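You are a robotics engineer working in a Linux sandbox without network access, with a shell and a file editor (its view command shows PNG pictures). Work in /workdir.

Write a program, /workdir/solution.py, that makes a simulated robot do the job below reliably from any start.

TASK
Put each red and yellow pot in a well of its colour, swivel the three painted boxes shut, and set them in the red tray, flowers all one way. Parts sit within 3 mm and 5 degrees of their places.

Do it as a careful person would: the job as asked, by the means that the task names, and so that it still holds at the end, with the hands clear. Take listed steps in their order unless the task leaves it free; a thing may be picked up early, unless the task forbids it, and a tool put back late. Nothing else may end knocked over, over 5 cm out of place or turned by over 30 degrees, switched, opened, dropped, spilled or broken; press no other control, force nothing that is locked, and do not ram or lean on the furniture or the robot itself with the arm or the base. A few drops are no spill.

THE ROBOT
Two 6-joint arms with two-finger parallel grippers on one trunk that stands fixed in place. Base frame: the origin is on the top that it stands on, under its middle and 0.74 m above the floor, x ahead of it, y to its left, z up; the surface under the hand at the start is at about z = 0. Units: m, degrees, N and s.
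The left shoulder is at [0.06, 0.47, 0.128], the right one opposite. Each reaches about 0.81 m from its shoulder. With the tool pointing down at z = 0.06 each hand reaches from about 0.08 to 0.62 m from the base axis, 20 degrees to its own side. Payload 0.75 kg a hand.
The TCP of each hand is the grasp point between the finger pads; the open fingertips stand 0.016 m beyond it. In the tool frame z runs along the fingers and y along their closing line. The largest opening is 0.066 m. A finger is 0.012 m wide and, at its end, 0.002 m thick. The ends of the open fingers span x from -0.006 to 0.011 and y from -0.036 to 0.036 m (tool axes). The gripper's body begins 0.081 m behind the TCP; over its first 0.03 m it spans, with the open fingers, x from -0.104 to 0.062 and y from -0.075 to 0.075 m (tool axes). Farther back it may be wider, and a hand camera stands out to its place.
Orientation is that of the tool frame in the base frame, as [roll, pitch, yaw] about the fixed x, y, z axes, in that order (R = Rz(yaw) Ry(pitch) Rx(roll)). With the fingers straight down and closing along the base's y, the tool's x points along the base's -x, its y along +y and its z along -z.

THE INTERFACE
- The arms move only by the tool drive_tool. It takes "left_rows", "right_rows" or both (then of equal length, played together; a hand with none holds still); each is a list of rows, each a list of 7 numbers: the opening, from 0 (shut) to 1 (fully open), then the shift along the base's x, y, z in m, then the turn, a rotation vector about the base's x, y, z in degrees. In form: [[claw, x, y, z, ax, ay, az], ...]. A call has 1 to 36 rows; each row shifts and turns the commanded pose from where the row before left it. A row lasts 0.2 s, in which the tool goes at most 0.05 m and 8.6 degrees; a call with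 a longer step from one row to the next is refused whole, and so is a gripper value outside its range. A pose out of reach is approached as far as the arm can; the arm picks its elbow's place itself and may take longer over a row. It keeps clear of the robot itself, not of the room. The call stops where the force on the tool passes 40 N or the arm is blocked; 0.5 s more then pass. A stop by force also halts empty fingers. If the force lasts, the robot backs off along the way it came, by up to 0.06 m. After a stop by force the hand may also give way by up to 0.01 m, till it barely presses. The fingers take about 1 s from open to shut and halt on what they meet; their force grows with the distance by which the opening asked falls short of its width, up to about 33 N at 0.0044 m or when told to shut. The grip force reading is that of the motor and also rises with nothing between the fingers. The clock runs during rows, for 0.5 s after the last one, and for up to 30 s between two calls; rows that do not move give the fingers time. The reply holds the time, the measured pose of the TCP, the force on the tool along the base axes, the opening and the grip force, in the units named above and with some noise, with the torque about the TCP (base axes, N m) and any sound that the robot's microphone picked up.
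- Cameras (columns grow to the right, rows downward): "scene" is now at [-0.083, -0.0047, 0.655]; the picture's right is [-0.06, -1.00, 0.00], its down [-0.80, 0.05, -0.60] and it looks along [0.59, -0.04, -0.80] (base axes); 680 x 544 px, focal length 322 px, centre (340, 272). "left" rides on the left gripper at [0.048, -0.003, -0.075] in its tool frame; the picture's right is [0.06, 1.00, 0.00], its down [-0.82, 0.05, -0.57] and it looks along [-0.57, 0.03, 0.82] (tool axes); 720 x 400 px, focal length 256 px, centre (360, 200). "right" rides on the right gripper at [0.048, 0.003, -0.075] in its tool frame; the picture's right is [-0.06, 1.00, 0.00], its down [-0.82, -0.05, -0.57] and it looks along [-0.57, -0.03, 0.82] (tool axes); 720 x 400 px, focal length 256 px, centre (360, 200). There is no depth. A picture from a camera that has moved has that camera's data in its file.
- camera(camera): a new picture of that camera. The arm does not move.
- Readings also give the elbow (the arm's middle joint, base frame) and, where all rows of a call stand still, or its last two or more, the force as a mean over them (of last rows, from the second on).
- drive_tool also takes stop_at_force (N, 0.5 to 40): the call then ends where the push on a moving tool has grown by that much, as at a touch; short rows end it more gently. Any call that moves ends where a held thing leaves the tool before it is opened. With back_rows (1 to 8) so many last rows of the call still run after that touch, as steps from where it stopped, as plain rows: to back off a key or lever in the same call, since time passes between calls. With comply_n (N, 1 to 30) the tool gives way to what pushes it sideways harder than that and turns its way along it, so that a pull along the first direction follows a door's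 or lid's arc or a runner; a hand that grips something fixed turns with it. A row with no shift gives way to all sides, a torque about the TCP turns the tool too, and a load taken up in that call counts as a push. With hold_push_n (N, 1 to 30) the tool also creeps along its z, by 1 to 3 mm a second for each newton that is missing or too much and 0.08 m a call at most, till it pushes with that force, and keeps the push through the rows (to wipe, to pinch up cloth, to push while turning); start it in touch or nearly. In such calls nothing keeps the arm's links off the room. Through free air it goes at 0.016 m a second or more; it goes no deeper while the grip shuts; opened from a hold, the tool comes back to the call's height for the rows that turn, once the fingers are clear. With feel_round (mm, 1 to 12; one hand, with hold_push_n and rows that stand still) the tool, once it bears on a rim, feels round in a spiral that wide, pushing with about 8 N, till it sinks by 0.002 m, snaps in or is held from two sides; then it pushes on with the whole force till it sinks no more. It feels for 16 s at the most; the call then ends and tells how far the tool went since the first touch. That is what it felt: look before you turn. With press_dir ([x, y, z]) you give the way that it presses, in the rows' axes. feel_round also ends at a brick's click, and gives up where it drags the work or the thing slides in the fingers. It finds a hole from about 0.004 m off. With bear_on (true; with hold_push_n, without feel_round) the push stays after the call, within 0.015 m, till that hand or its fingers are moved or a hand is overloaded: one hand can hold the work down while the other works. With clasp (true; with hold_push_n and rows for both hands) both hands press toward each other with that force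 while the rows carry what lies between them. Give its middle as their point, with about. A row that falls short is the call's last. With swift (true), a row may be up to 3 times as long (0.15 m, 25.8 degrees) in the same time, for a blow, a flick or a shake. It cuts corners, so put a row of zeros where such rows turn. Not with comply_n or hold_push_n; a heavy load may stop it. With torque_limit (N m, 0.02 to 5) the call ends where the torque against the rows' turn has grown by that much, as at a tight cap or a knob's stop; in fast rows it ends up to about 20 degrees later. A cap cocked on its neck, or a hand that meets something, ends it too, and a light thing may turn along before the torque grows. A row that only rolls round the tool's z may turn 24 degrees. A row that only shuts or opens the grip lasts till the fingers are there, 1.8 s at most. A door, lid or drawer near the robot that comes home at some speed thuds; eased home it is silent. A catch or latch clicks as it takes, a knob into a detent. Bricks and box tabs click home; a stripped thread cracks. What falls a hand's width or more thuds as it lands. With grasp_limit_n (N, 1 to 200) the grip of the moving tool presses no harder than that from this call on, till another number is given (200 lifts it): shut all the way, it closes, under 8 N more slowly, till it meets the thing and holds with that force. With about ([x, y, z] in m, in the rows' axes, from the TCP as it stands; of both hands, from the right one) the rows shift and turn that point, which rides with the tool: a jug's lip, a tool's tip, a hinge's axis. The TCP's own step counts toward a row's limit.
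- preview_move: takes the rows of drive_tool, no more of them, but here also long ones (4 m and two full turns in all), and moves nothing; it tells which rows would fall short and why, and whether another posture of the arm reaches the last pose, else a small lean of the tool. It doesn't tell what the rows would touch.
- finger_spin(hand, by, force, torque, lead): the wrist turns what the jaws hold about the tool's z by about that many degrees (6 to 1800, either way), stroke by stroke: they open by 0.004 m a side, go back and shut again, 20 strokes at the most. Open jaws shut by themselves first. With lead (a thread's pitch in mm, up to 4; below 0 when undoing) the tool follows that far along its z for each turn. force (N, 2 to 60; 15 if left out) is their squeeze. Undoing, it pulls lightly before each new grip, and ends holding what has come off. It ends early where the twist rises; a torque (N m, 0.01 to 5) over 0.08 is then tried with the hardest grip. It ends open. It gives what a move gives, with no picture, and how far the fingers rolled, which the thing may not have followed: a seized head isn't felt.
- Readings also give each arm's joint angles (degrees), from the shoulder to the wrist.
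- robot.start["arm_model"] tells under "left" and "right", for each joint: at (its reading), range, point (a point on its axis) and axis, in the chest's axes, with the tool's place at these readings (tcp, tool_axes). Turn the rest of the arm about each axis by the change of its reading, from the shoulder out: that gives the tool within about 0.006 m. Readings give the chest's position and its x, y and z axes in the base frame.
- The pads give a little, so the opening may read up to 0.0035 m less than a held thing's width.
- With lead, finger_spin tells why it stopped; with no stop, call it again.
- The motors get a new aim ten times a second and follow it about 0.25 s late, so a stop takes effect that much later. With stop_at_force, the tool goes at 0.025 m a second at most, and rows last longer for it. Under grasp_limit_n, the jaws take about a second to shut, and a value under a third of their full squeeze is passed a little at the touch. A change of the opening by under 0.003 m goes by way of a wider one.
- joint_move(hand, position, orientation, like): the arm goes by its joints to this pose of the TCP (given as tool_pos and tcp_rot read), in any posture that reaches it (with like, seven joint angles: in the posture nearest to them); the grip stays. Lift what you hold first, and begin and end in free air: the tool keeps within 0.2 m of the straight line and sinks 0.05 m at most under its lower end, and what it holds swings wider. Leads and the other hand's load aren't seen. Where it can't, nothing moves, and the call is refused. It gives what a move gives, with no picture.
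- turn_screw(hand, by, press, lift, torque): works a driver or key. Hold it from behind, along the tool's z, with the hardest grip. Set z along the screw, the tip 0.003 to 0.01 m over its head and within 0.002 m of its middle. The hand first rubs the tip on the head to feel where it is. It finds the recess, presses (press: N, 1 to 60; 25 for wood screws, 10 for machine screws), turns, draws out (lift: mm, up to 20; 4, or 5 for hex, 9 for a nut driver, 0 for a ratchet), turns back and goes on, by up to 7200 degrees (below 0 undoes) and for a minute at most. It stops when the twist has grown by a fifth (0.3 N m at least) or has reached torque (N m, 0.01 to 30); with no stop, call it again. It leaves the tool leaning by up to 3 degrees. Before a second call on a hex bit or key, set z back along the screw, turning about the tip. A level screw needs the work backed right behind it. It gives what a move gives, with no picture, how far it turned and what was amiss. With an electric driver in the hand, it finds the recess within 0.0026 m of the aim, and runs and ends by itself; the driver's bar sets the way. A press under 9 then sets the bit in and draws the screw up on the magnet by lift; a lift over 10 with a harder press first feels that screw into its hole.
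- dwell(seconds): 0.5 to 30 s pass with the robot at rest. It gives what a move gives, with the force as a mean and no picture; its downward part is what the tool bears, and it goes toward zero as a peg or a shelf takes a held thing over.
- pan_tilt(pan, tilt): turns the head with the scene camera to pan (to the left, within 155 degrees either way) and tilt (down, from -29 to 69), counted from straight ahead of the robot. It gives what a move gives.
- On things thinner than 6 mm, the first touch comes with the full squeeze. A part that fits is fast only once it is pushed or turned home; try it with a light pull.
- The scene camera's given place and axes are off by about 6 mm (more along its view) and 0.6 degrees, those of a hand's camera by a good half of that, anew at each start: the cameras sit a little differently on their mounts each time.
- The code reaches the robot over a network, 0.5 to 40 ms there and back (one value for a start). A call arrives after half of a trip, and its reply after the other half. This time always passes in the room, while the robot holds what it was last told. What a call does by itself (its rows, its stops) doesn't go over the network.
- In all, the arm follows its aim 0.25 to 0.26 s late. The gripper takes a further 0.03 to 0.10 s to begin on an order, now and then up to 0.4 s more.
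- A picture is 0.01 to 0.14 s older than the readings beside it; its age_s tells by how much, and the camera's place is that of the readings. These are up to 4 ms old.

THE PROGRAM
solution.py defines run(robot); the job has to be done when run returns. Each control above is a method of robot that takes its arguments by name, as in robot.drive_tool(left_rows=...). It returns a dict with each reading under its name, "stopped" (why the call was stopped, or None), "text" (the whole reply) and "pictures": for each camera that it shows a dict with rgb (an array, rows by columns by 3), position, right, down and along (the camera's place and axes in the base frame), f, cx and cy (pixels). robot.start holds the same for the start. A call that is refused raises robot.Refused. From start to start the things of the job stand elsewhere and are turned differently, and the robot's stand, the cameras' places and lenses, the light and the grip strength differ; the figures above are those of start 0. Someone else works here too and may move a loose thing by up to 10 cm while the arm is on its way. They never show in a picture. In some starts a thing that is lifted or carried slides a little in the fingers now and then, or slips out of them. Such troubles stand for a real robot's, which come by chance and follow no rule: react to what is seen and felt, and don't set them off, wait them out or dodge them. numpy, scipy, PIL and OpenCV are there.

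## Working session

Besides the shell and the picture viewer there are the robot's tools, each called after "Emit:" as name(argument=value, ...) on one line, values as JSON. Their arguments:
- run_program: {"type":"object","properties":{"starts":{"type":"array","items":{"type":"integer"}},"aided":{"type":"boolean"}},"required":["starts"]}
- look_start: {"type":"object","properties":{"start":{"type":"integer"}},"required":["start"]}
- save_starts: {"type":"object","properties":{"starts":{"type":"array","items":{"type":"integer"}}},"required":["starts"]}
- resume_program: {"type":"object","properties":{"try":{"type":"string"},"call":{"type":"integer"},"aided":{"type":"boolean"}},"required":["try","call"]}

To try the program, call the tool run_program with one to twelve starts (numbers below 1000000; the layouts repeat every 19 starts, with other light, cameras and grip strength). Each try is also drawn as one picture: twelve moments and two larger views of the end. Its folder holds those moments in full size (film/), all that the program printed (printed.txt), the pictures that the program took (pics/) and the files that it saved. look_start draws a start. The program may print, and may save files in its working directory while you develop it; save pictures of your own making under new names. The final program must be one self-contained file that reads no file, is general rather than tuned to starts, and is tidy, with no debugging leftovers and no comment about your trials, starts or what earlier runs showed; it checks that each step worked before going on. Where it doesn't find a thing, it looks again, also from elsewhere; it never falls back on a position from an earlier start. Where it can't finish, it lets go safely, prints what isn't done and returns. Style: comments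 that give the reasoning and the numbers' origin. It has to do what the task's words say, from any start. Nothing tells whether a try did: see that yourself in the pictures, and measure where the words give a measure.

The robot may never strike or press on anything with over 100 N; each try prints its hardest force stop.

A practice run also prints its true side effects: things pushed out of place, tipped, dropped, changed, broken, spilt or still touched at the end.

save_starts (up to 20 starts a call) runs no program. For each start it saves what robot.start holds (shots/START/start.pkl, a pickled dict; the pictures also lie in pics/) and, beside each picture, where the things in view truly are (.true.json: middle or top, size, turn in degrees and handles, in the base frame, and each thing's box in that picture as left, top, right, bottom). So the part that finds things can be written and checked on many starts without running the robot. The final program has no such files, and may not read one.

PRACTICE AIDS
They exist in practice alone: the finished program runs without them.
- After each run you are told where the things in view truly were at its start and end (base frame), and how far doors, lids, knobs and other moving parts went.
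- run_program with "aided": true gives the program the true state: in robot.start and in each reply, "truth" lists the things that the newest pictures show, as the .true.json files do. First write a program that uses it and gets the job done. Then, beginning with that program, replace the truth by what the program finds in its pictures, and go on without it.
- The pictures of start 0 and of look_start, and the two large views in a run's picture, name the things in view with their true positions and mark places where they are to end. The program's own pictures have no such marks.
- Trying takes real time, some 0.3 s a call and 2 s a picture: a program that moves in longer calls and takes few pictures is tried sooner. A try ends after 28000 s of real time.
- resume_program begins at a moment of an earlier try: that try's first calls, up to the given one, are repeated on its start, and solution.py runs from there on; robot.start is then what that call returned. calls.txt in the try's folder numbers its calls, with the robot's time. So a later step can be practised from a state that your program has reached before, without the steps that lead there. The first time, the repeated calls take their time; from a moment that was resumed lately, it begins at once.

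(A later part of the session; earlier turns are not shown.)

```bash
cd /workdir/dev; ls; cat build.sh; wc -l *.py | tail -40; sed -n 120,160p work.py
```

```text
arm.py
build.sh
c.py
col.py
crop.py
debug.py
exp_base.py
exp_flip.py
exp_nut.py
exp_topple.py
exp_wedge.py
fric.py
geo.py
hand.py
head.py
job.py
kin.py
l.sh
lab.py
labshow.py
lib.py
m.py
plan.py
s.sh
shapes.py
survey.py
t_all.py
t_all2.py
t_aslant.py
t_cal.py
t_cal0.py
t_cls.py
t_dead.py
t_dims.py
t_droop.py
t_fit.py
t_glare.py
t_hand.py
t_lab.py
t_lean.py
t_lids.py
t_m2.py
t_mount.py
t_moved.py
t_moves.py
t_over.py
t_plan.py
t_pot.py
t_replay.py
t_roll.py
t_seat.py
t_seats.py
t_show.py
t_state.py
t_stuck.py
t_sur.py
t_sys.py
t_sys2.py
t_well.py
t_well2.py
t_well3.py
t_well4.py
t_x.py
t_y.py
table.py
things.py
tips.py
top.py
verify.py
verify_final.py
view.py
work.py
#!/bin/bash
cd /workdir/dev
P="geo kin lab shapes view hand things survey arm table plan work job"
if [ "$1" = final ]; then ( cat top.py; for p in $P; do echo; echo; cat $p.py; done ) | grep -v '# DEV$' > ../solution.py
else ( cat top.py head.py debug.py; for p in $P; do echo; echo; cat $p.py; done ) > ../solution.py; fi
python3 -m py_compile ../solution.py; wc -l ../solution.py
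    50 t_dims.py
    18 t_droop.py
    67 t_fit.py
    25 t_glare.py
    18 t_hand.py
    10 t_lab.py
    13 t_lean.py
    29 t_lids.py
     6 t_m2.py
    13 t_mount.py
    34 t_moved.py
    12 t_moves.py
    30 t_over.py
    39 t_plan.py
    21 t_pot.py
    12 t_replay.py
    11 t_roll.py
    25 t_seat.py
    12 t_seats.py
    12 t_show.py
    17 t_state.py
     9 t_stuck.py
    30 t_sur.py
    31 t_sys.py
     5 t_sys2.py
    22 t_well.py
    15 t_well2.py
    19 t_well3.py
    28 t_well4.py
    12 t_x.py
    17 t_y.py
   200 table.py
   227 things.py
    46 tips.py
    20 top.py
    15 verify.py
    25 verify_final.py
   301 view.py
   495 work.py
  3689 total
        arm.claw = grip.opening
        # Which way a lying pot's mouth points shows only to a camera that looks along the table.
        self.travel(arm, arm.above(grip.pose(known, 0.3 if known.round and known.quarters == 1 else None), HOVER))
        if arm.opening < grip.opening - 0.01:
            arm.jaws(0.0)
            raise Trouble("something keeps the %s hand from opening" % arm.side)
        if known.round:
            self.table.spotted = [pot for pot in self.table.spotted if pot.apart(known) > 0.025]
        seen = self.first_sight(arm, known)
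        if not known.round:
            self.note_lid(known, seen)
        elif seen.quarters != known.quarters or (seen.quarters == 1 and np.cos(seen.yaw - known.yaw) < 0.8):
            self.table.note(known, seen)
            raise Trouble("the %s does not stand as expected" % known.name)
        elif seen.quarters != 1:
            seen.yaw, seen.turn = known.yaw, seen.turn @ rz(known.yaw - seen.yaw)
        top, roll = max(block[4] for block in seen.blocks()) - seen.at[2], self.planner.roll_with(arm, grip, known, seen)

        def over(rise):
            tip, R = grip.pose(seen)
            return tip + rise * roll @ UP, roll @ R

        for rise in (top + 0.0125 - grip.point[2], 0.0):        # first with the fingertips 9 mm above it
            arm.go(over(rise), 0.015)
            seen = self.sight(arm, seen, known)
            arm.trim(over(rise), 0.0015 if rise else 0.002)
        tip, R = arm.pose()
        miss = R.T @ (grip.pose(seen)[0] - tip)
        if np.abs(miss).max() > 0.0045:
            raise Trouble("the %s hand did not get round the %s" % (arm.side, known.name))
        arm.jaws(0.0)
        # The jaws centre the thing, and square a box to themselves.
        turned, at = R.T @ seen.turn, R.T @ (seen.at - tip)
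        if not known.round:
            square = np.cross(turned[:, 1] * np.sign(turned[1, 1]), [0.0, 1.0, 0.0])
            turned = turn(square) @ turned
            at = R.T @ (seen.at + seen.turn @ grip.point - tip) - turned @ grip.point
        at[1] = -(turned @ grip.point)[1]
        arm.load, arm.hold = known.moved(seen.at, seen.yaw, seen.lid), (turned, at)
        arm.load.pocket, arm.load.on_tray, self.origin = None, False, seen
        log("gripped", known.name, arm.opening, miss * 1000, at * 1000)  # DEV
```

```bash
cd /workdir/dev; cat top.py work.py
```

```text
"""Fills three swivel-lid boxes with red and yellow pots, shuts them, and sets them in the tray, flowers one way.

The job runs in rounds. Both arms draw back, the scene camera surveys the table, and the planner picks one step:
a pot into a well, a lid shut, a box into a pocket, or something carried aside to make room or to hand it over.
Since every round starts from a new picture, a thing that was moved or dropped is simply found again.

The scene camera is good to a centimetre or two and the joint readings to a few millimetres, while a pocket leaves
1.3 mm. So each step is guided and checked by the hand's own camera: the parts' edges are fitted to its picture,
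and the same fits teach the errors of the arm's readings. Units are metres and radians unless a name says otherwise.
"""
import contextlib
import copy
import functools
import itertools

import cv2
import numpy as np
from scipy.linalg import block_diag
from scipy.ndimage import map_coordinates
from scipy.spatial.transform import Rotation
# ---- The steps ----

CARRY = POCKET_FLOOR + LID_TOP + 0.013      # a load travels just high enough to clear any part of the job


class Hands:
    """The single steps, each guided and checked by the hand's camera."""

    def __init__(self, robot):
        self.robot, self.table = robot, Table()
        self.arms = [Arm(robot, "left"), Arm(robot, "right")]
        self.planner = Planner(self.table, self.arms)
        self.origin = None      # where the thing in hand was taken from
        self.bound_for = None   # the arm that travelled last, and its goal

    def travel(self, arm, goal):
        """Up, round and down to a pose, with 16 mm of room beside the hand and 12 mm below it.
        A load goes no higher than it must, so that it cannot fall far."""
        self.bound_for = arm, goal
        start, points, blocks = arm.pose(), arm.points(), self.table.blocks()
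        levels, best = np.arange(0.0, 0.26, 0.007), None
        # If the straight way is barred, the hand draws in toward its shoulder, swings out round the head's pole,
        # or stands plumb on the way.
        plumb = [(tip, attitude(heading(R))) for tip, R in (start, goal)]
        bows = np.array([(0.0, 0.0), (0.0, -0.06), (0.0, -0.12), (0.2 * arm.sign, 0.0), (0.45 * arm.sign, 0.0)])
        for stops, bow in itertools.product(([start, goal], [start, *plumb, goal]), bows):
            way = [start]
            for a, b in zip(stops, stops[1:]):
                way += arm.line(a, b, 0.025 if arm.load else 0.045, bow * (a[0] is not b[0]))
            tips, turns = np.array([p for p, _ in way]), np.array([R for _, R in way])
            outside = points @ turns.transpose(0, 2, 1)
            floor = (0.013 if arm.load else CARRY) - outside[..., 2].min(1)
            if not arm.load:
                floor = np.maximum(floor, tips[:, 2])
            tries = tips[:, None] * [1, 1, 0] + (floor[:, None] + levels)[..., None] * UP
            room = np.minimum(self.table.room(tries[:, :, None] + outside[:, None] + 0.004 * UP, blocks).min(2), 0.016)
            room[arm.stretch(tries, turns[:, None]) > STRETCH - 0.003] = -1.0
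            need = floor + levels[(room - 0.02 * levels).argmax(1)]
            need[[0, -1]] = np.maximum(need[[0, -1]], tips[[0, -1], 2])
            # Each height is reached a row early and kept a row longer, by steps of 20 mm at most.
            apart = np.abs(np.arange(len(way))[:, None] - np.arange(len(way)))
            tips[:, 2] = (need - 0.02 * np.maximum(apart - (1 if arm.load else 0), 0)).max(1)
            least = room.max(1).min()
            if arm.angles(zip(tips, turns)) is not None:
                merit = least - 0.03 * tips[:, 2].mean() - np.abs(bow) @ [0.005, 0.02]
                if best is None or merit > best[0]:
                    best = merit, least, list(zip(tips, turns))
                if least >= 0.016 and tips[:, 2].max() < max(start[0][2], goal[0][2]) + 0.08:
                    break
        if best is None or best[1] < min(0.0, room[0].max()):       # out of a tight place, no tighter will do
            raise Trouble("there is no free way for the %s hand" % arm.side)
        way = best[2]
        log("travel", arm.side, goal[0] * 1000, "yaw %.0f room %.3f" % (np.degrees(heading(goal[1])), best[1]), "z", np.array([p[2] for p, _ in way[::2]]) * 1000)  # DEV
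        up = arm.line(start, way[0], 0.015) if way[0][0][2] > start[0][2] + 0.001 else []
        down = arm.line(way[-1], goal, 0.02) if way[-1][0][2] > goal[0][2] + 0.001 else []
        arm.drive(up + way[1:] + down)

    def park(self, arm):
        """Above the arm's own base, where it hides nothing from the scene camera."""
        if not arm.parked:
            arm.claw = FULL_OPENING
            goal = np.r_[arm.chain.shoulder[:2] + [0.2, 0.0], 0.25], attitude(0.0)
            try:
                self.travel(arm, goal)
            except Trouble:
                tip, R = arm.pose()
                arm.drive(arm.line((tip, R), (arm.chain.shoulder * 0.15 + tip * 0.85 + 0.1 * UP, R), 0.015))
                arm.go(goal, 0.03)
            arm.parked = True

    def choose(self, arm, view, known, guesses, level=None, again=False):
        """The thing as the hand's camera shows it, near one of the guesses. known is the table's record of it,
        by which the boxes round it are blanked out."""
        labels, first = view.label.copy(), guesses[0]
        for box in self.table.boxes:
            if box is not known:
                in_tray = box.pocket is not None and known is self.table.tray
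                (box.following(known, first) if in_tray else box).hide_in(view, 5)
        seen = arm.measure(view, guesses, not first.on_tray if level is None else level, again)
        view.label = labels
        if seen is None:
            raise Trouble("the %s is not where it was" % known.name)
        return seen

    def sight(self, arm, thing, known, view=None):
        """Another look at a thing that this hand has just seen. A few edges will do, since a load may hide the rest."""
        view = view or arm.see()
        guesses = [thing] + [guess for _, guess in likely(view, thing, 0.008, 0.06, 1)]
        guesses[-1].tilt = thing.tilt
        return self.choose(arm, view, known, guesses, again=True)

    def first_sight(self, arm, known, view=None):
        """Searches as far round as the errors of both cameras can put the thing: 28 mm once the arm is calibrated.
        The plan's room holds only if the thing still stands about where the survey put it."""
        view = view or arm.see()
        if known is self.table.tray:
            known.taken = [box.pocket for box in self.table.boxes if box.pocket is not None]
        radius, guesses = 0.028 if arm.calibrated else 0.052, []
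        for form in self.table.forms(known):
            rated = likely(view, form, radius, 0.2, 4)
            guesses += [guess.facing(view) for rating, guess in rated if rating > rated[0][0] - 0.1]
        guesses.append(known)
        if self.table.lid_in_doubt(known):
            guesses += likeliest(view, known.other_lids(), radius, 0.2)
        seen = self.choose(arm, view, known, guesses + self.table.guises(guesses[0]))
        if seen.toppled != known.toppled:
            self.table.boxes[self.table.boxes.index(known)] = seen.moved(seen.at * [1, 1, 0], lid=0.0)
            raise Trouble("the %s does not lie as expected" % known.name)
        if known in self.table.boxes and not known.toppled and abs(seen.lid - known.lid) > 2 * AJAR:
            known.at[:2], known.yaw, known.lid, known.shut = seen.at[:2], seen.yaw, seen.lid, False
            raise Trouble("a lid does not stand as expected")
        log("offset", (seen.at - known.at) * 1000, np.round(np.degrees(wrap(seen.yaw - known.yaw))))  # DEV
        if not known.round and abs(np.sin(seen.yaw - known.yaw)) > 0.2:
            raise Trouble("the %s has been turned" % known.name)
        return arm.register(view, seen, known)

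    def take(self, move):
        """Look at the thing from above, come down round it with two more looks, grip it and check the grip."""
        arm, known, grip = move.arm, move.thing, move.grip
        arm.claw = grip.opening
        # Which way a lying pot's mouth points shows only to a camera that looks along the table.
        self.travel(arm, arm.above(grip.pose(known, 0.3 if known.round and known.quarters == 1 else None), HOVER))
        if arm.opening < grip.opening - 0.01:
            arm.jaws(0.0)
            raise Trouble("something keeps the %s hand from opening" % arm.side)
        if known.round:
            self.table.spotted = [pot for pot in self.table.spotted if pot.apart(known) > 0.025]
        seen = self.first_sight(arm, known)
        if not known.round:
            self.note_lid(known, seen)
        elif seen.quarters != known.quarters or (seen.quarters == 1 and np.cos(seen.yaw - known.yaw) < 0.8):
            self.table.note(known, seen)
            raise Trouble("the %s does not stand as expected" % known.name)
        elif seen.quarters != 1:
            seen.yaw, seen.turn = known.yaw, seen.turn @ rz(known.yaw - seen.yaw)
        top, roll = max(block[4] for block in seen.blocks()) - seen.at[2], self.planner.roll_with(arm, grip, known, seen)

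        def over(rise):
            tip, R = grip.pose(seen)
            return tip + rise * roll @ UP, roll @ R

        for rise in (top + 0.0125 - grip.point[2], 0.0):        # first with the fingertips 9 mm above it
            arm.go(over(rise), 0.015)
            seen = self.sight(arm, seen, known)
            arm.trim(over(rise), 0.0015 if rise else 0.002)
        tip, R = arm.pose()
        miss = R.T @ (grip.pose(seen)[0] - tip)
        if np.abs(miss).max() > 0.0045:
            raise Trouble("the %s hand did not get round the %s" % (arm.side, known.name))
        arm.jaws(0.0)
        # The jaws centre the thing, and square a box to themselves.
        turned, at = R.T @ seen.turn, R.T @ (seen.at - tip)
        if not known.round:
            square = np.cross(turned[:, 1] * np.sign(turned[1, 1]), [0.0, 1.0, 0.0])
            turned = turn(square) @ turned
            at = R.T @ (seen.at + seen.turn @ grip.point - tip) - turned @ grip.point
        at[1] = -(turned @ grip.point)[1]
        arm.load, arm.hold = known.moved(seen.at, seen.yaw, seen.lid), (turned, at)
        arm.load.pocket, arm.load.on_tray, self.origin = None, False, seen
        log("gripped", known.name, arm.opening, miss * 1000, at * 1000)  # DEV
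        if not arm.holding():
            arm.load = None
            arm.jaws(grip.opening)
            raise Trouble("the %s hand has no proper hold of the %s" % (arm.side, known.name))
        (self.table.pots if known.round else self.table.boxes).remove(known)
        if known.round:
            self.table.note(known, None)
        else:
            self.table.unseen.append(known)
            known.seated = False

    def note_lid(self, known, seen):
        """A plan made for a shut box is void if the close look shows its lid ajar or its flower at the other end.
        Of a box that may lean on the tray's rim, the lid's angle is known too roughly to be strict."""
        if known.shut and seen.lid > (AJAR if known.on_tray else 1.5 * SHUT):
            known.shut = False
            raise Trouble("a lid has come ajar")
        if np.cos(seen.yaw - known.yaw) < 0:
            raise Trouble("a box stands the other way round")

    @staticmethod
    def pose_for(arm, target):
        """The hand's pose that brings its load to stand like the target. A pot needs only to be about upright."""
        R = rz(target.yaw) @ arm.hold[0].T
        if target.round:
            lean = np.arctan2(R[:2, 2] @ rz(heading(R))[:2, 0], -R[2, 2])
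            R = attitude(heading(R), lean)
            return target.at + target.middle - R @ (arm.hold[1] + arm.hold[0] @ arm.load.middle), R
        return target.at - R @ arm.hold[1], R

    def let_go(self, arm):
        """Open just wide enough, and rise clear of the thing."""
        load, arm.load = arm.load, None
        arm.jaws(load.width + 0.007)
        arm.go(raised(arm.pose(), 0.03), 0.01, free=False)

    def lower(self, arm, target, press=0.001):
        """Straight down with the wrist as it is; returns how far above the target the load has stopped."""
        tip = self.pose_for(arm, target)[0]
        arm.go((tip - press * UP, arm.pose()[1]), 0.006, free=False)
        log("lowered", (arm.pose()[0] - tip) * 1000)  # DEV
        return arm.pose()[0][2] - tip[2]

    def set_down(self, arm, target):
        """Put the load on the table, if the hand's camera shows the place to be still free."""
        self.travel(arm, raised(self.pose_for(arm, target), 0.025))
        view = arm.see()
        middle = target.skin().mean(0)
        around = view.labels(view.project(target.world((middle + 1.15 * (target.skin() - middle)) * [1, 1, 0])))
        if among(around, (WOOD, WHITE, RED, YELLOW)).mean() > 0.3:
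            raise Trouble("the place for the %s is no longer free" % target.name)
        arm.go(raised(self.pose_for(arm, target), 0.008), 0.015)
        if self.lower(arm, target) > 0.006:
            raise Trouble("the %s came down on something" % target.name)
        self.record(arm, target)
        self.let_go(arm)

    def record(self, arm, place):
        """Enter the load in the table where it is about to be left, so that the hand keeps clear of it."""
        left = arm.load.moved(place.at, place.yaw)
        left.confirmed = False
        if left.round:
            self.table.pots.append(left)
        else:
            self.table.unseen = [box for box in self.table.unseen if box.filled is not left.filled]
            self.table.boxes.append(left)
        return left

    def approach(self, move, rise, back=0.0):
        """Bring the load high over its place in the anchor, and as much of the way back toward the camera's side
        as there is room for. Returns the anchor as seen from there."""
        arm = move.arm
        tip, R = raised(self.pose_for(arm, move.target), rise)
        for share in (1.0, 0.5, 0.0):
            goal = tip - share * back * rz(heading(R))[:, 0], R
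            room = self.table.room(goal[0] + arm.points() @ R.T, self.table.blocks()).min()
            if room > 0.01 and arm.solve(goal) is not None:
                break
        self.travel(arm, goal)
        return self.first_sight(arm, move.anchor)

    def line_up(self, move, anchor, hover, tolerance):
        """Bring the load to hover(its place) and correct that by one more look. Returns the anchor and the place."""
        move.arm.go(hover(move.target.following(move.anchor, anchor)), 0.012)
        anchor = self.sight(move.arm, anchor, move.anchor)
        target = move.target.following(move.anchor, anchor)
        move.arm.trim(hover(target), tolerance)
        return anchor, target

    def carry_aside(self, move):
        self.take(move)
        self.set_down(move.arm, move.target)

    def turn_up(self, move):
        """Give a pot a quarter turn toward upright: the hand takes it leaning one way and lets go leaning the other."""
        arm, target = move.arm, move.target
        self.take(move)
        R = attitude(target.yaw + move.grip.yaw, move.grip.release)
        tip = target.at + target.middle - R @ (arm.hold[1] + arm.hold[0] @ arm.load.middle)
        self.travel(arm, (tip + 0.015 * UP, R))
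        arm.go((tip + 0.001 * UP, R), 0.006, free=False)
        arm.see()  # DEV
        self.table.pots.append(target)
        self.table.mishaps.append(target.at)
        self.let_go(arm)
        arm.see()  # DEV

    def fill(self, move):
        """Put a pot in its well, which leaves it 2.3 mm all round but has no room for the fingers to open:
        they stop 2 mm above the box, and the pot slides down the rest."""
        arm, known = move.arm, move.anchor
        self.take(move)
        known.checked = False
        box = self.approach(move, 0.035)
        box, target = self.line_up(move, box, lambda place: raised(self.pose_for(arm, place), 0.01), 0.001)
        if self.lower(arm, target) > 0.006:
            raise Trouble("the %s did not enter its well" % target.name)
        if arm.pose()[0][2] < box.at[2] + BOX_TOP + 0.0005:
            arm.go(raised(arm.pose(), 0.003))
        # The way down strays by up to 3 mm, and a pot that brushes the well's edge may tip and wedge.
        tip, R = arm.pose()
        middle = tip + R @ (arm.hold[1] + arm.hold[0] @ arm.load.middle)
        arm.trim((tip + (target.at - middle) * [1, 1, 0], R), 0.0013)
        log("released", (arm.pose()[0] + arm.pose()[1] @ (arm.hold[1] + arm.hold[0] @ arm.load.middle) - target.at - target.middle) * 1000)  # DEV
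        dev_offset(arm)  # DEV
        arm.load = None
        arm.jaws(target.width + 0.006)
        if arm.opening < target.width + 0.004:      # the tips brace in the well and would lift the box
            arm.jaws(target.width - 0.008)
        arm.go(raised(arm.pose(), 0.02), 0.01)
        arm.claw = FULL_OPENING
        arm.go(raised(arm.pose(), 0.02))
        view = arm.see()
        box = self.sight(arm, box, known, view)
        there, high_side = box.content(view, target.colour)
        known.filled[target.colour] = known.checked = there and high_side is None
        if not known.checked:
            raise Trouble("the %s is not seen to stand in its well" % target.name)

    def press_home(self, arm, known, box, colour, side):
        """Press a leaning pot's high side down to 2 mm under the rim of a level pot, with the closed fingers.
        They slant outward, as the rim does when the pot rolls back; a plumb push would only jam it."""
        def point(out, height):
            return box.well(colour, WELL_FLOOR + height) + out * rz(box.yaw) @ side

        R = self.planner.into_box(arm, known, point(0.01, POT_H), box.yaw + np.arctan2(side[1], side[0]))
        if R is None:
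            return
        self.travel(arm, (point(0.0, 0.065), R))
        box = self.sight(arm, box, known)
        arm.jaws(0.0)
        above, home = (point(0.005, POT_H + 0.015), R), (point(0.011, POT_H - 0.002), R)
        arm.go(above, 0.012)
        arm.trim(above, 0.0015)
        arm.go(home, 0.002, free=False)
        log("pressed", (arm.pose()[0] - home[0]) * 1000, side)  # DEV
        arm.go(raised(above, 0.015), 0.008, free=False)

    def look_into(self, known, arm, pose):
        """Find out what the wells hold, and press a pot home that leans in one. If it still leans after
        three presses, it is left so; the lid will show whether it lies low enough."""
        for presses in range(4):
            arm.claw = FULL_OPENING
            self.travel(arm, pose)
            view = arm.see()
            seen, leaning = self.first_sight(arm, known, view), None
            for colour in WELL_X:
                known.filled[colour], side = seen.content(view, colour)
                if side is not None:
                    leaning = colour, side
            if not leaning or presses == 3:
                break
            self.press_home(arm, known, seen, *leaning)
        known.checked = True

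    def hunt(self, spot, arm, pose):
        """Look for missing pots round a spot. The nearest box, if it shows, sets the picture right."""
        table = self.table
        arm.claw = FULL_OPENING
        self.travel(arm, pose)
        view = arm.see()
        nearest = min(table.boxes, key=lambda box: gap_to(box.blocks(), spot))
        try:
            seen = self.first_sight(arm, nearest, view)
        except Trouble:
            seen = nearest
        for thing in table.things():
            (seen if thing is nearest else thing).hide_in(view, 3 if thing is nearest else 8)
        near = table.allowed & (np.linalg.norm(CELLS - spot, axis=2) < 0.12)
        table.searched |= near & swept(view)
        for colour in (colour for colour in WELL_X if table.missing(colour) > 0):
            for blob in find_pots(view, near, colour)[:2]:
                pot = arm.measure(view, [blob] + table.guises(blob), level=True)
                log("  blob", blob.at * 1000, "%.2f %.2f" % (blob.rating, blob.share), pot)  # DEV
                if pot:
                    table.spotted.append(Pot(pot.at * [1, 1, 0] + nearest.at - seen.at, colour))
                    break

    def shut(self, known, arm, yaw, lean):
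        """Push the lid round with the closed fingers, look, and push again until it is shut."""
        def look_from_above():
            arm.claw = FULL_OPENING
            self.travel(arm, (known.at + 0.085 * UP - 0.008 * rz(yaw)[:, 0], attitude(yaw, lean)))
            return arm.see()

        view = look_from_above()
        seen = self.first_sight(arm, known, view)
        for colour in WELL_X if known.lid > 1.9 else (): log("  wells", seen.content(view, colour))  # DEV
        for _ in range(5):
            known.at[:2], known.yaw, known.lid = seen.at[:2], seen.yaw, seen.lid
            if seen.lid < SHUT:
                known.shut = True
                return
            choice = self.planner.push(arm, known)
            if choice is None:
                raise Trouble("the lid has no room to turn")
            yaw, lean = choice[2:]
            self.travel(arm, raised(push_path(seen, yaw, lean)[0], 0.04))
            seen = self.sight(arm, seen, known)
            path = push_path(seen, yaw, lean)
            arm.jaws(0.0)
            arm.go(path[0], 0.012)
            if np.linalg.norm(arm.pose()[0] - path[0][0]) > 0.007:
                raise Trouble("the fingers did not get down beside the lid")
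            back = path[-1][0] + 0.008 * rz(seen.yaw)[:, 1], path[-1][1]
            away = arm.line(path[-1], back, 0.008) + arm.line(back, raised(back, 0.03), 0.015)
            arm.drive(path[1:] + [path[-1]] * 2 + away, free=False)
            known.lid = 0.0
            view = look_from_above()
            # Box and lid have both turned, by unknown amounts.
            boxes = [seen.moved(seen.at, seen.yaw - 0.2, lid) for lid in LIDS]
            seen = self.choose(arm, view, known, likeliest(view, boxes, 0.032, 0.36))
        raise Trouble("the lid does not stay shut")

    def tip_over(self, known, arm, yaw):
        """Stand a toppled box on its bottom again. The lid keeps the pots in their wells meanwhile."""
        arm.claw = FULL_OPENING
        self.travel(arm, (known.at + (TOPPLED_TOP + 0.04) * UP - 0.008 * rz(yaw)[:, 0], attitude(yaw)))
        view = arm.see()
        seen = self.first_sight(arm, known, view)
        side = seen.lid_side(view)
        if not side:
            raise Trouble("it does not show on which side the toppled box has its lid")
        path = tipping_path(seen, side, yaw)
        arm.go(raised(path[0], 0.02), 0.015)
        arm.trim(raised(path[0], 0.02), 0.002)
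        arm.go(path[0], 0.008)
        landing = known.world(np.array([0.0, -side * (LID_TOP + TOPPLED_TOP) / 2, 0.0]))
        self.table.boxes[self.table.boxes.index(known)] = Box(landing, known.yaw).succeed(known)
        self.table.mishaps.append(landing)
        arm.drive(path[1:] + arm.line(path[-1], raised(path[-1], 0.03), 0.015), free=False)
        arm.see()  # DEV

    def seat(self, move):
        """Set a box in its pocket. That leaves it 1.3 mm all round, little more than the joints stray. So it dips in
        gently first; if it meets the rim, it is lifted and lined up anew, as sliding it would drag the tray along."""
        arm, depth = move.arm, TRAY_TOP - POCKET_FLOOR
        self.take(move)
        for box in self.table.boxes:
            box.confirmed = False

        def hover(aside, place):
            """From here a dip of 4 mm brings the box to the rim, so far aside from the middle."""
            tip, R = self.pose_for(arm, place.moved(place.world(aside)))
            return tip + depth * UP - 0.004 * arm.slope(), R

        # The picture ends about under the camera, and 50 mm farther ahead for each radian of lean.
        # The hand stands back until the tray's near end is 12 mm inside it.
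        ahead = move.grip.point[0] * np.cos(move.grip.yaw) + 0.05 * move.grip.lean
        tray = self.approach(move, CARRY, max(0.026 + ahead, 0.0))
        # After two misses the camera's error is to blame, and the aim is shifted in turn.
        for aside in 0.001 * np.array([[0, 0, 0], [0, 0, 0], [1, 0, 0], [-1, 0, 0], [0, 1, 0], [0, -1, 0]]):
            tray, target = self.line_up(move, tray, functools.partial(hover, aside), 0.0005)
            rim = self.pose_for(arm, target)[0][2] + depth
            arm.dip(rim - 0.006)
            log("dipped", (arm.pose()[0] - self.pose_for(arm, target)[0]) @ rz(target.yaw) * 1000)  # DEV
            if arm.pose()[0][2] < rim - 0.001:
                self.lower(arm, target, 0.002)
            # With one end on the rim, the box pivots between the pads and lets the hand sink; a picture shows that.
            arm.see()
            tip, R = arm.pose()
            corners = tip + (rectangle(BOX_HALF, 0.0) @ arm.hold[0].T + arm.hold[1]) @ R.T
            log("corners", (corners[:, 2] - POCKET_FLOOR) * 1000)  # DEV
            if corners[:, 2].max() < TRAY_TOP - 0.004:
                break
            log("ON RIM")  # DEV
            arm.go(raised(self.pose_for(arm, target), depth + 0.014), 0.008, free=False)
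        else:
            raise Trouble("the box does not enter its pocket")
        self.table.relate(self.record(arm, move.target))
        self.let_go(arm)

    def look_over(self, arm, pose):
        """Measure the tray and the lids in it in one picture. A seated box lies level and in the middle of
        its pocket; one that rests on the rim is 12 mm higher along some side, and rolled by 15 degrees if that is
        a long one. Glare widens a lid by a pixel or so, which makes it seem up to 6 mm nearer, so the limit for
        the height lies midway between 6 and 12 mm."""
        arm.claw = FULL_OPENING
        self.travel(arm, pose)
        view = arm.see()
        tray, top = self.first_sight(arm, self.table.tray, view), rectangle(BOX_HALF, LID_TOP)
        boxes = [box for box in self.table.boxes if box.pocket is not None]
        for box in boxes:
            box.confirmed, box.seated = True, False
            expected = box.following(self.table.tray, tray)
            expected.lid, expected.yaw_spread = 0.0, 0.012      # the pocket allows 1.5 degrees either way
            seen = self.choose(arm, view, box, [expected], level=False)
            with contextlib.suppress(Trouble):      # from aside, a rolled lid is much like a level one that lies higher
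                other = self.choose(arm, view, box, expected.rolled(), level=False)
                seen = other if other.share > seen.share + 0.04 else seen
            miss = (top @ seen.turn.T + seen.at - tray.at) @ tray.turn - tray.local(expected.world(top))
            log("seat check", miss[:, 2] * 1000, miss.mean(0) * 1000, "share %.2f lid %.1f" % (seen.share, np.degrees(seen.lid)))  # DEV
            lift, roll = (miss[:, 2] + np.roll(miss[:, 2], 1)).max() / 2, seen.tilt @ seen.turn[:, 0]
            flat = lift < 0.009 and abs(roll) < np.radians(7.0) and np.linalg.norm(miss.mean(0)[:2]) < 0.005
            box.shut = seen.lid < (1.5 * SHUT if flat else AJAR)
            box.seated = flat and box.shut
        if not all(box.seated for box in boxes):
            raise Trouble("a box is not seen to lie shut and flat in its pocket")

    def put_back(self, arm):
        """After trouble: set the load down where it came from, or else on the nearest free place."""
        for attempt in range(4):
            if not arm.load:
                return
            places = [] if self.origin.on_tray else [self.origin.moved(self.origin.at * [1, 1, 0])]
            places += [place for _, place in self.planner.free_places(arm.load, [arm], self.origin.at)]
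            places = [place for place in places if arm.solve(raised(self.pose_for(arm, place), CARRY)) is not None]
            try:
                self.set_down(arm, places[min(3 * attempt, len(places) - 1)])
            except (Trouble, IndexError) as trouble:
                print("while setting down:", trouble)
        if arm.load:        # as a last resort, straight down where it is
            tip, R = arm.pose()
            arm.go(raised((tip, R), -(tip + R @ arm.hold[1])[2]), 0.006, free=False)
            self.let_go(arm)
```

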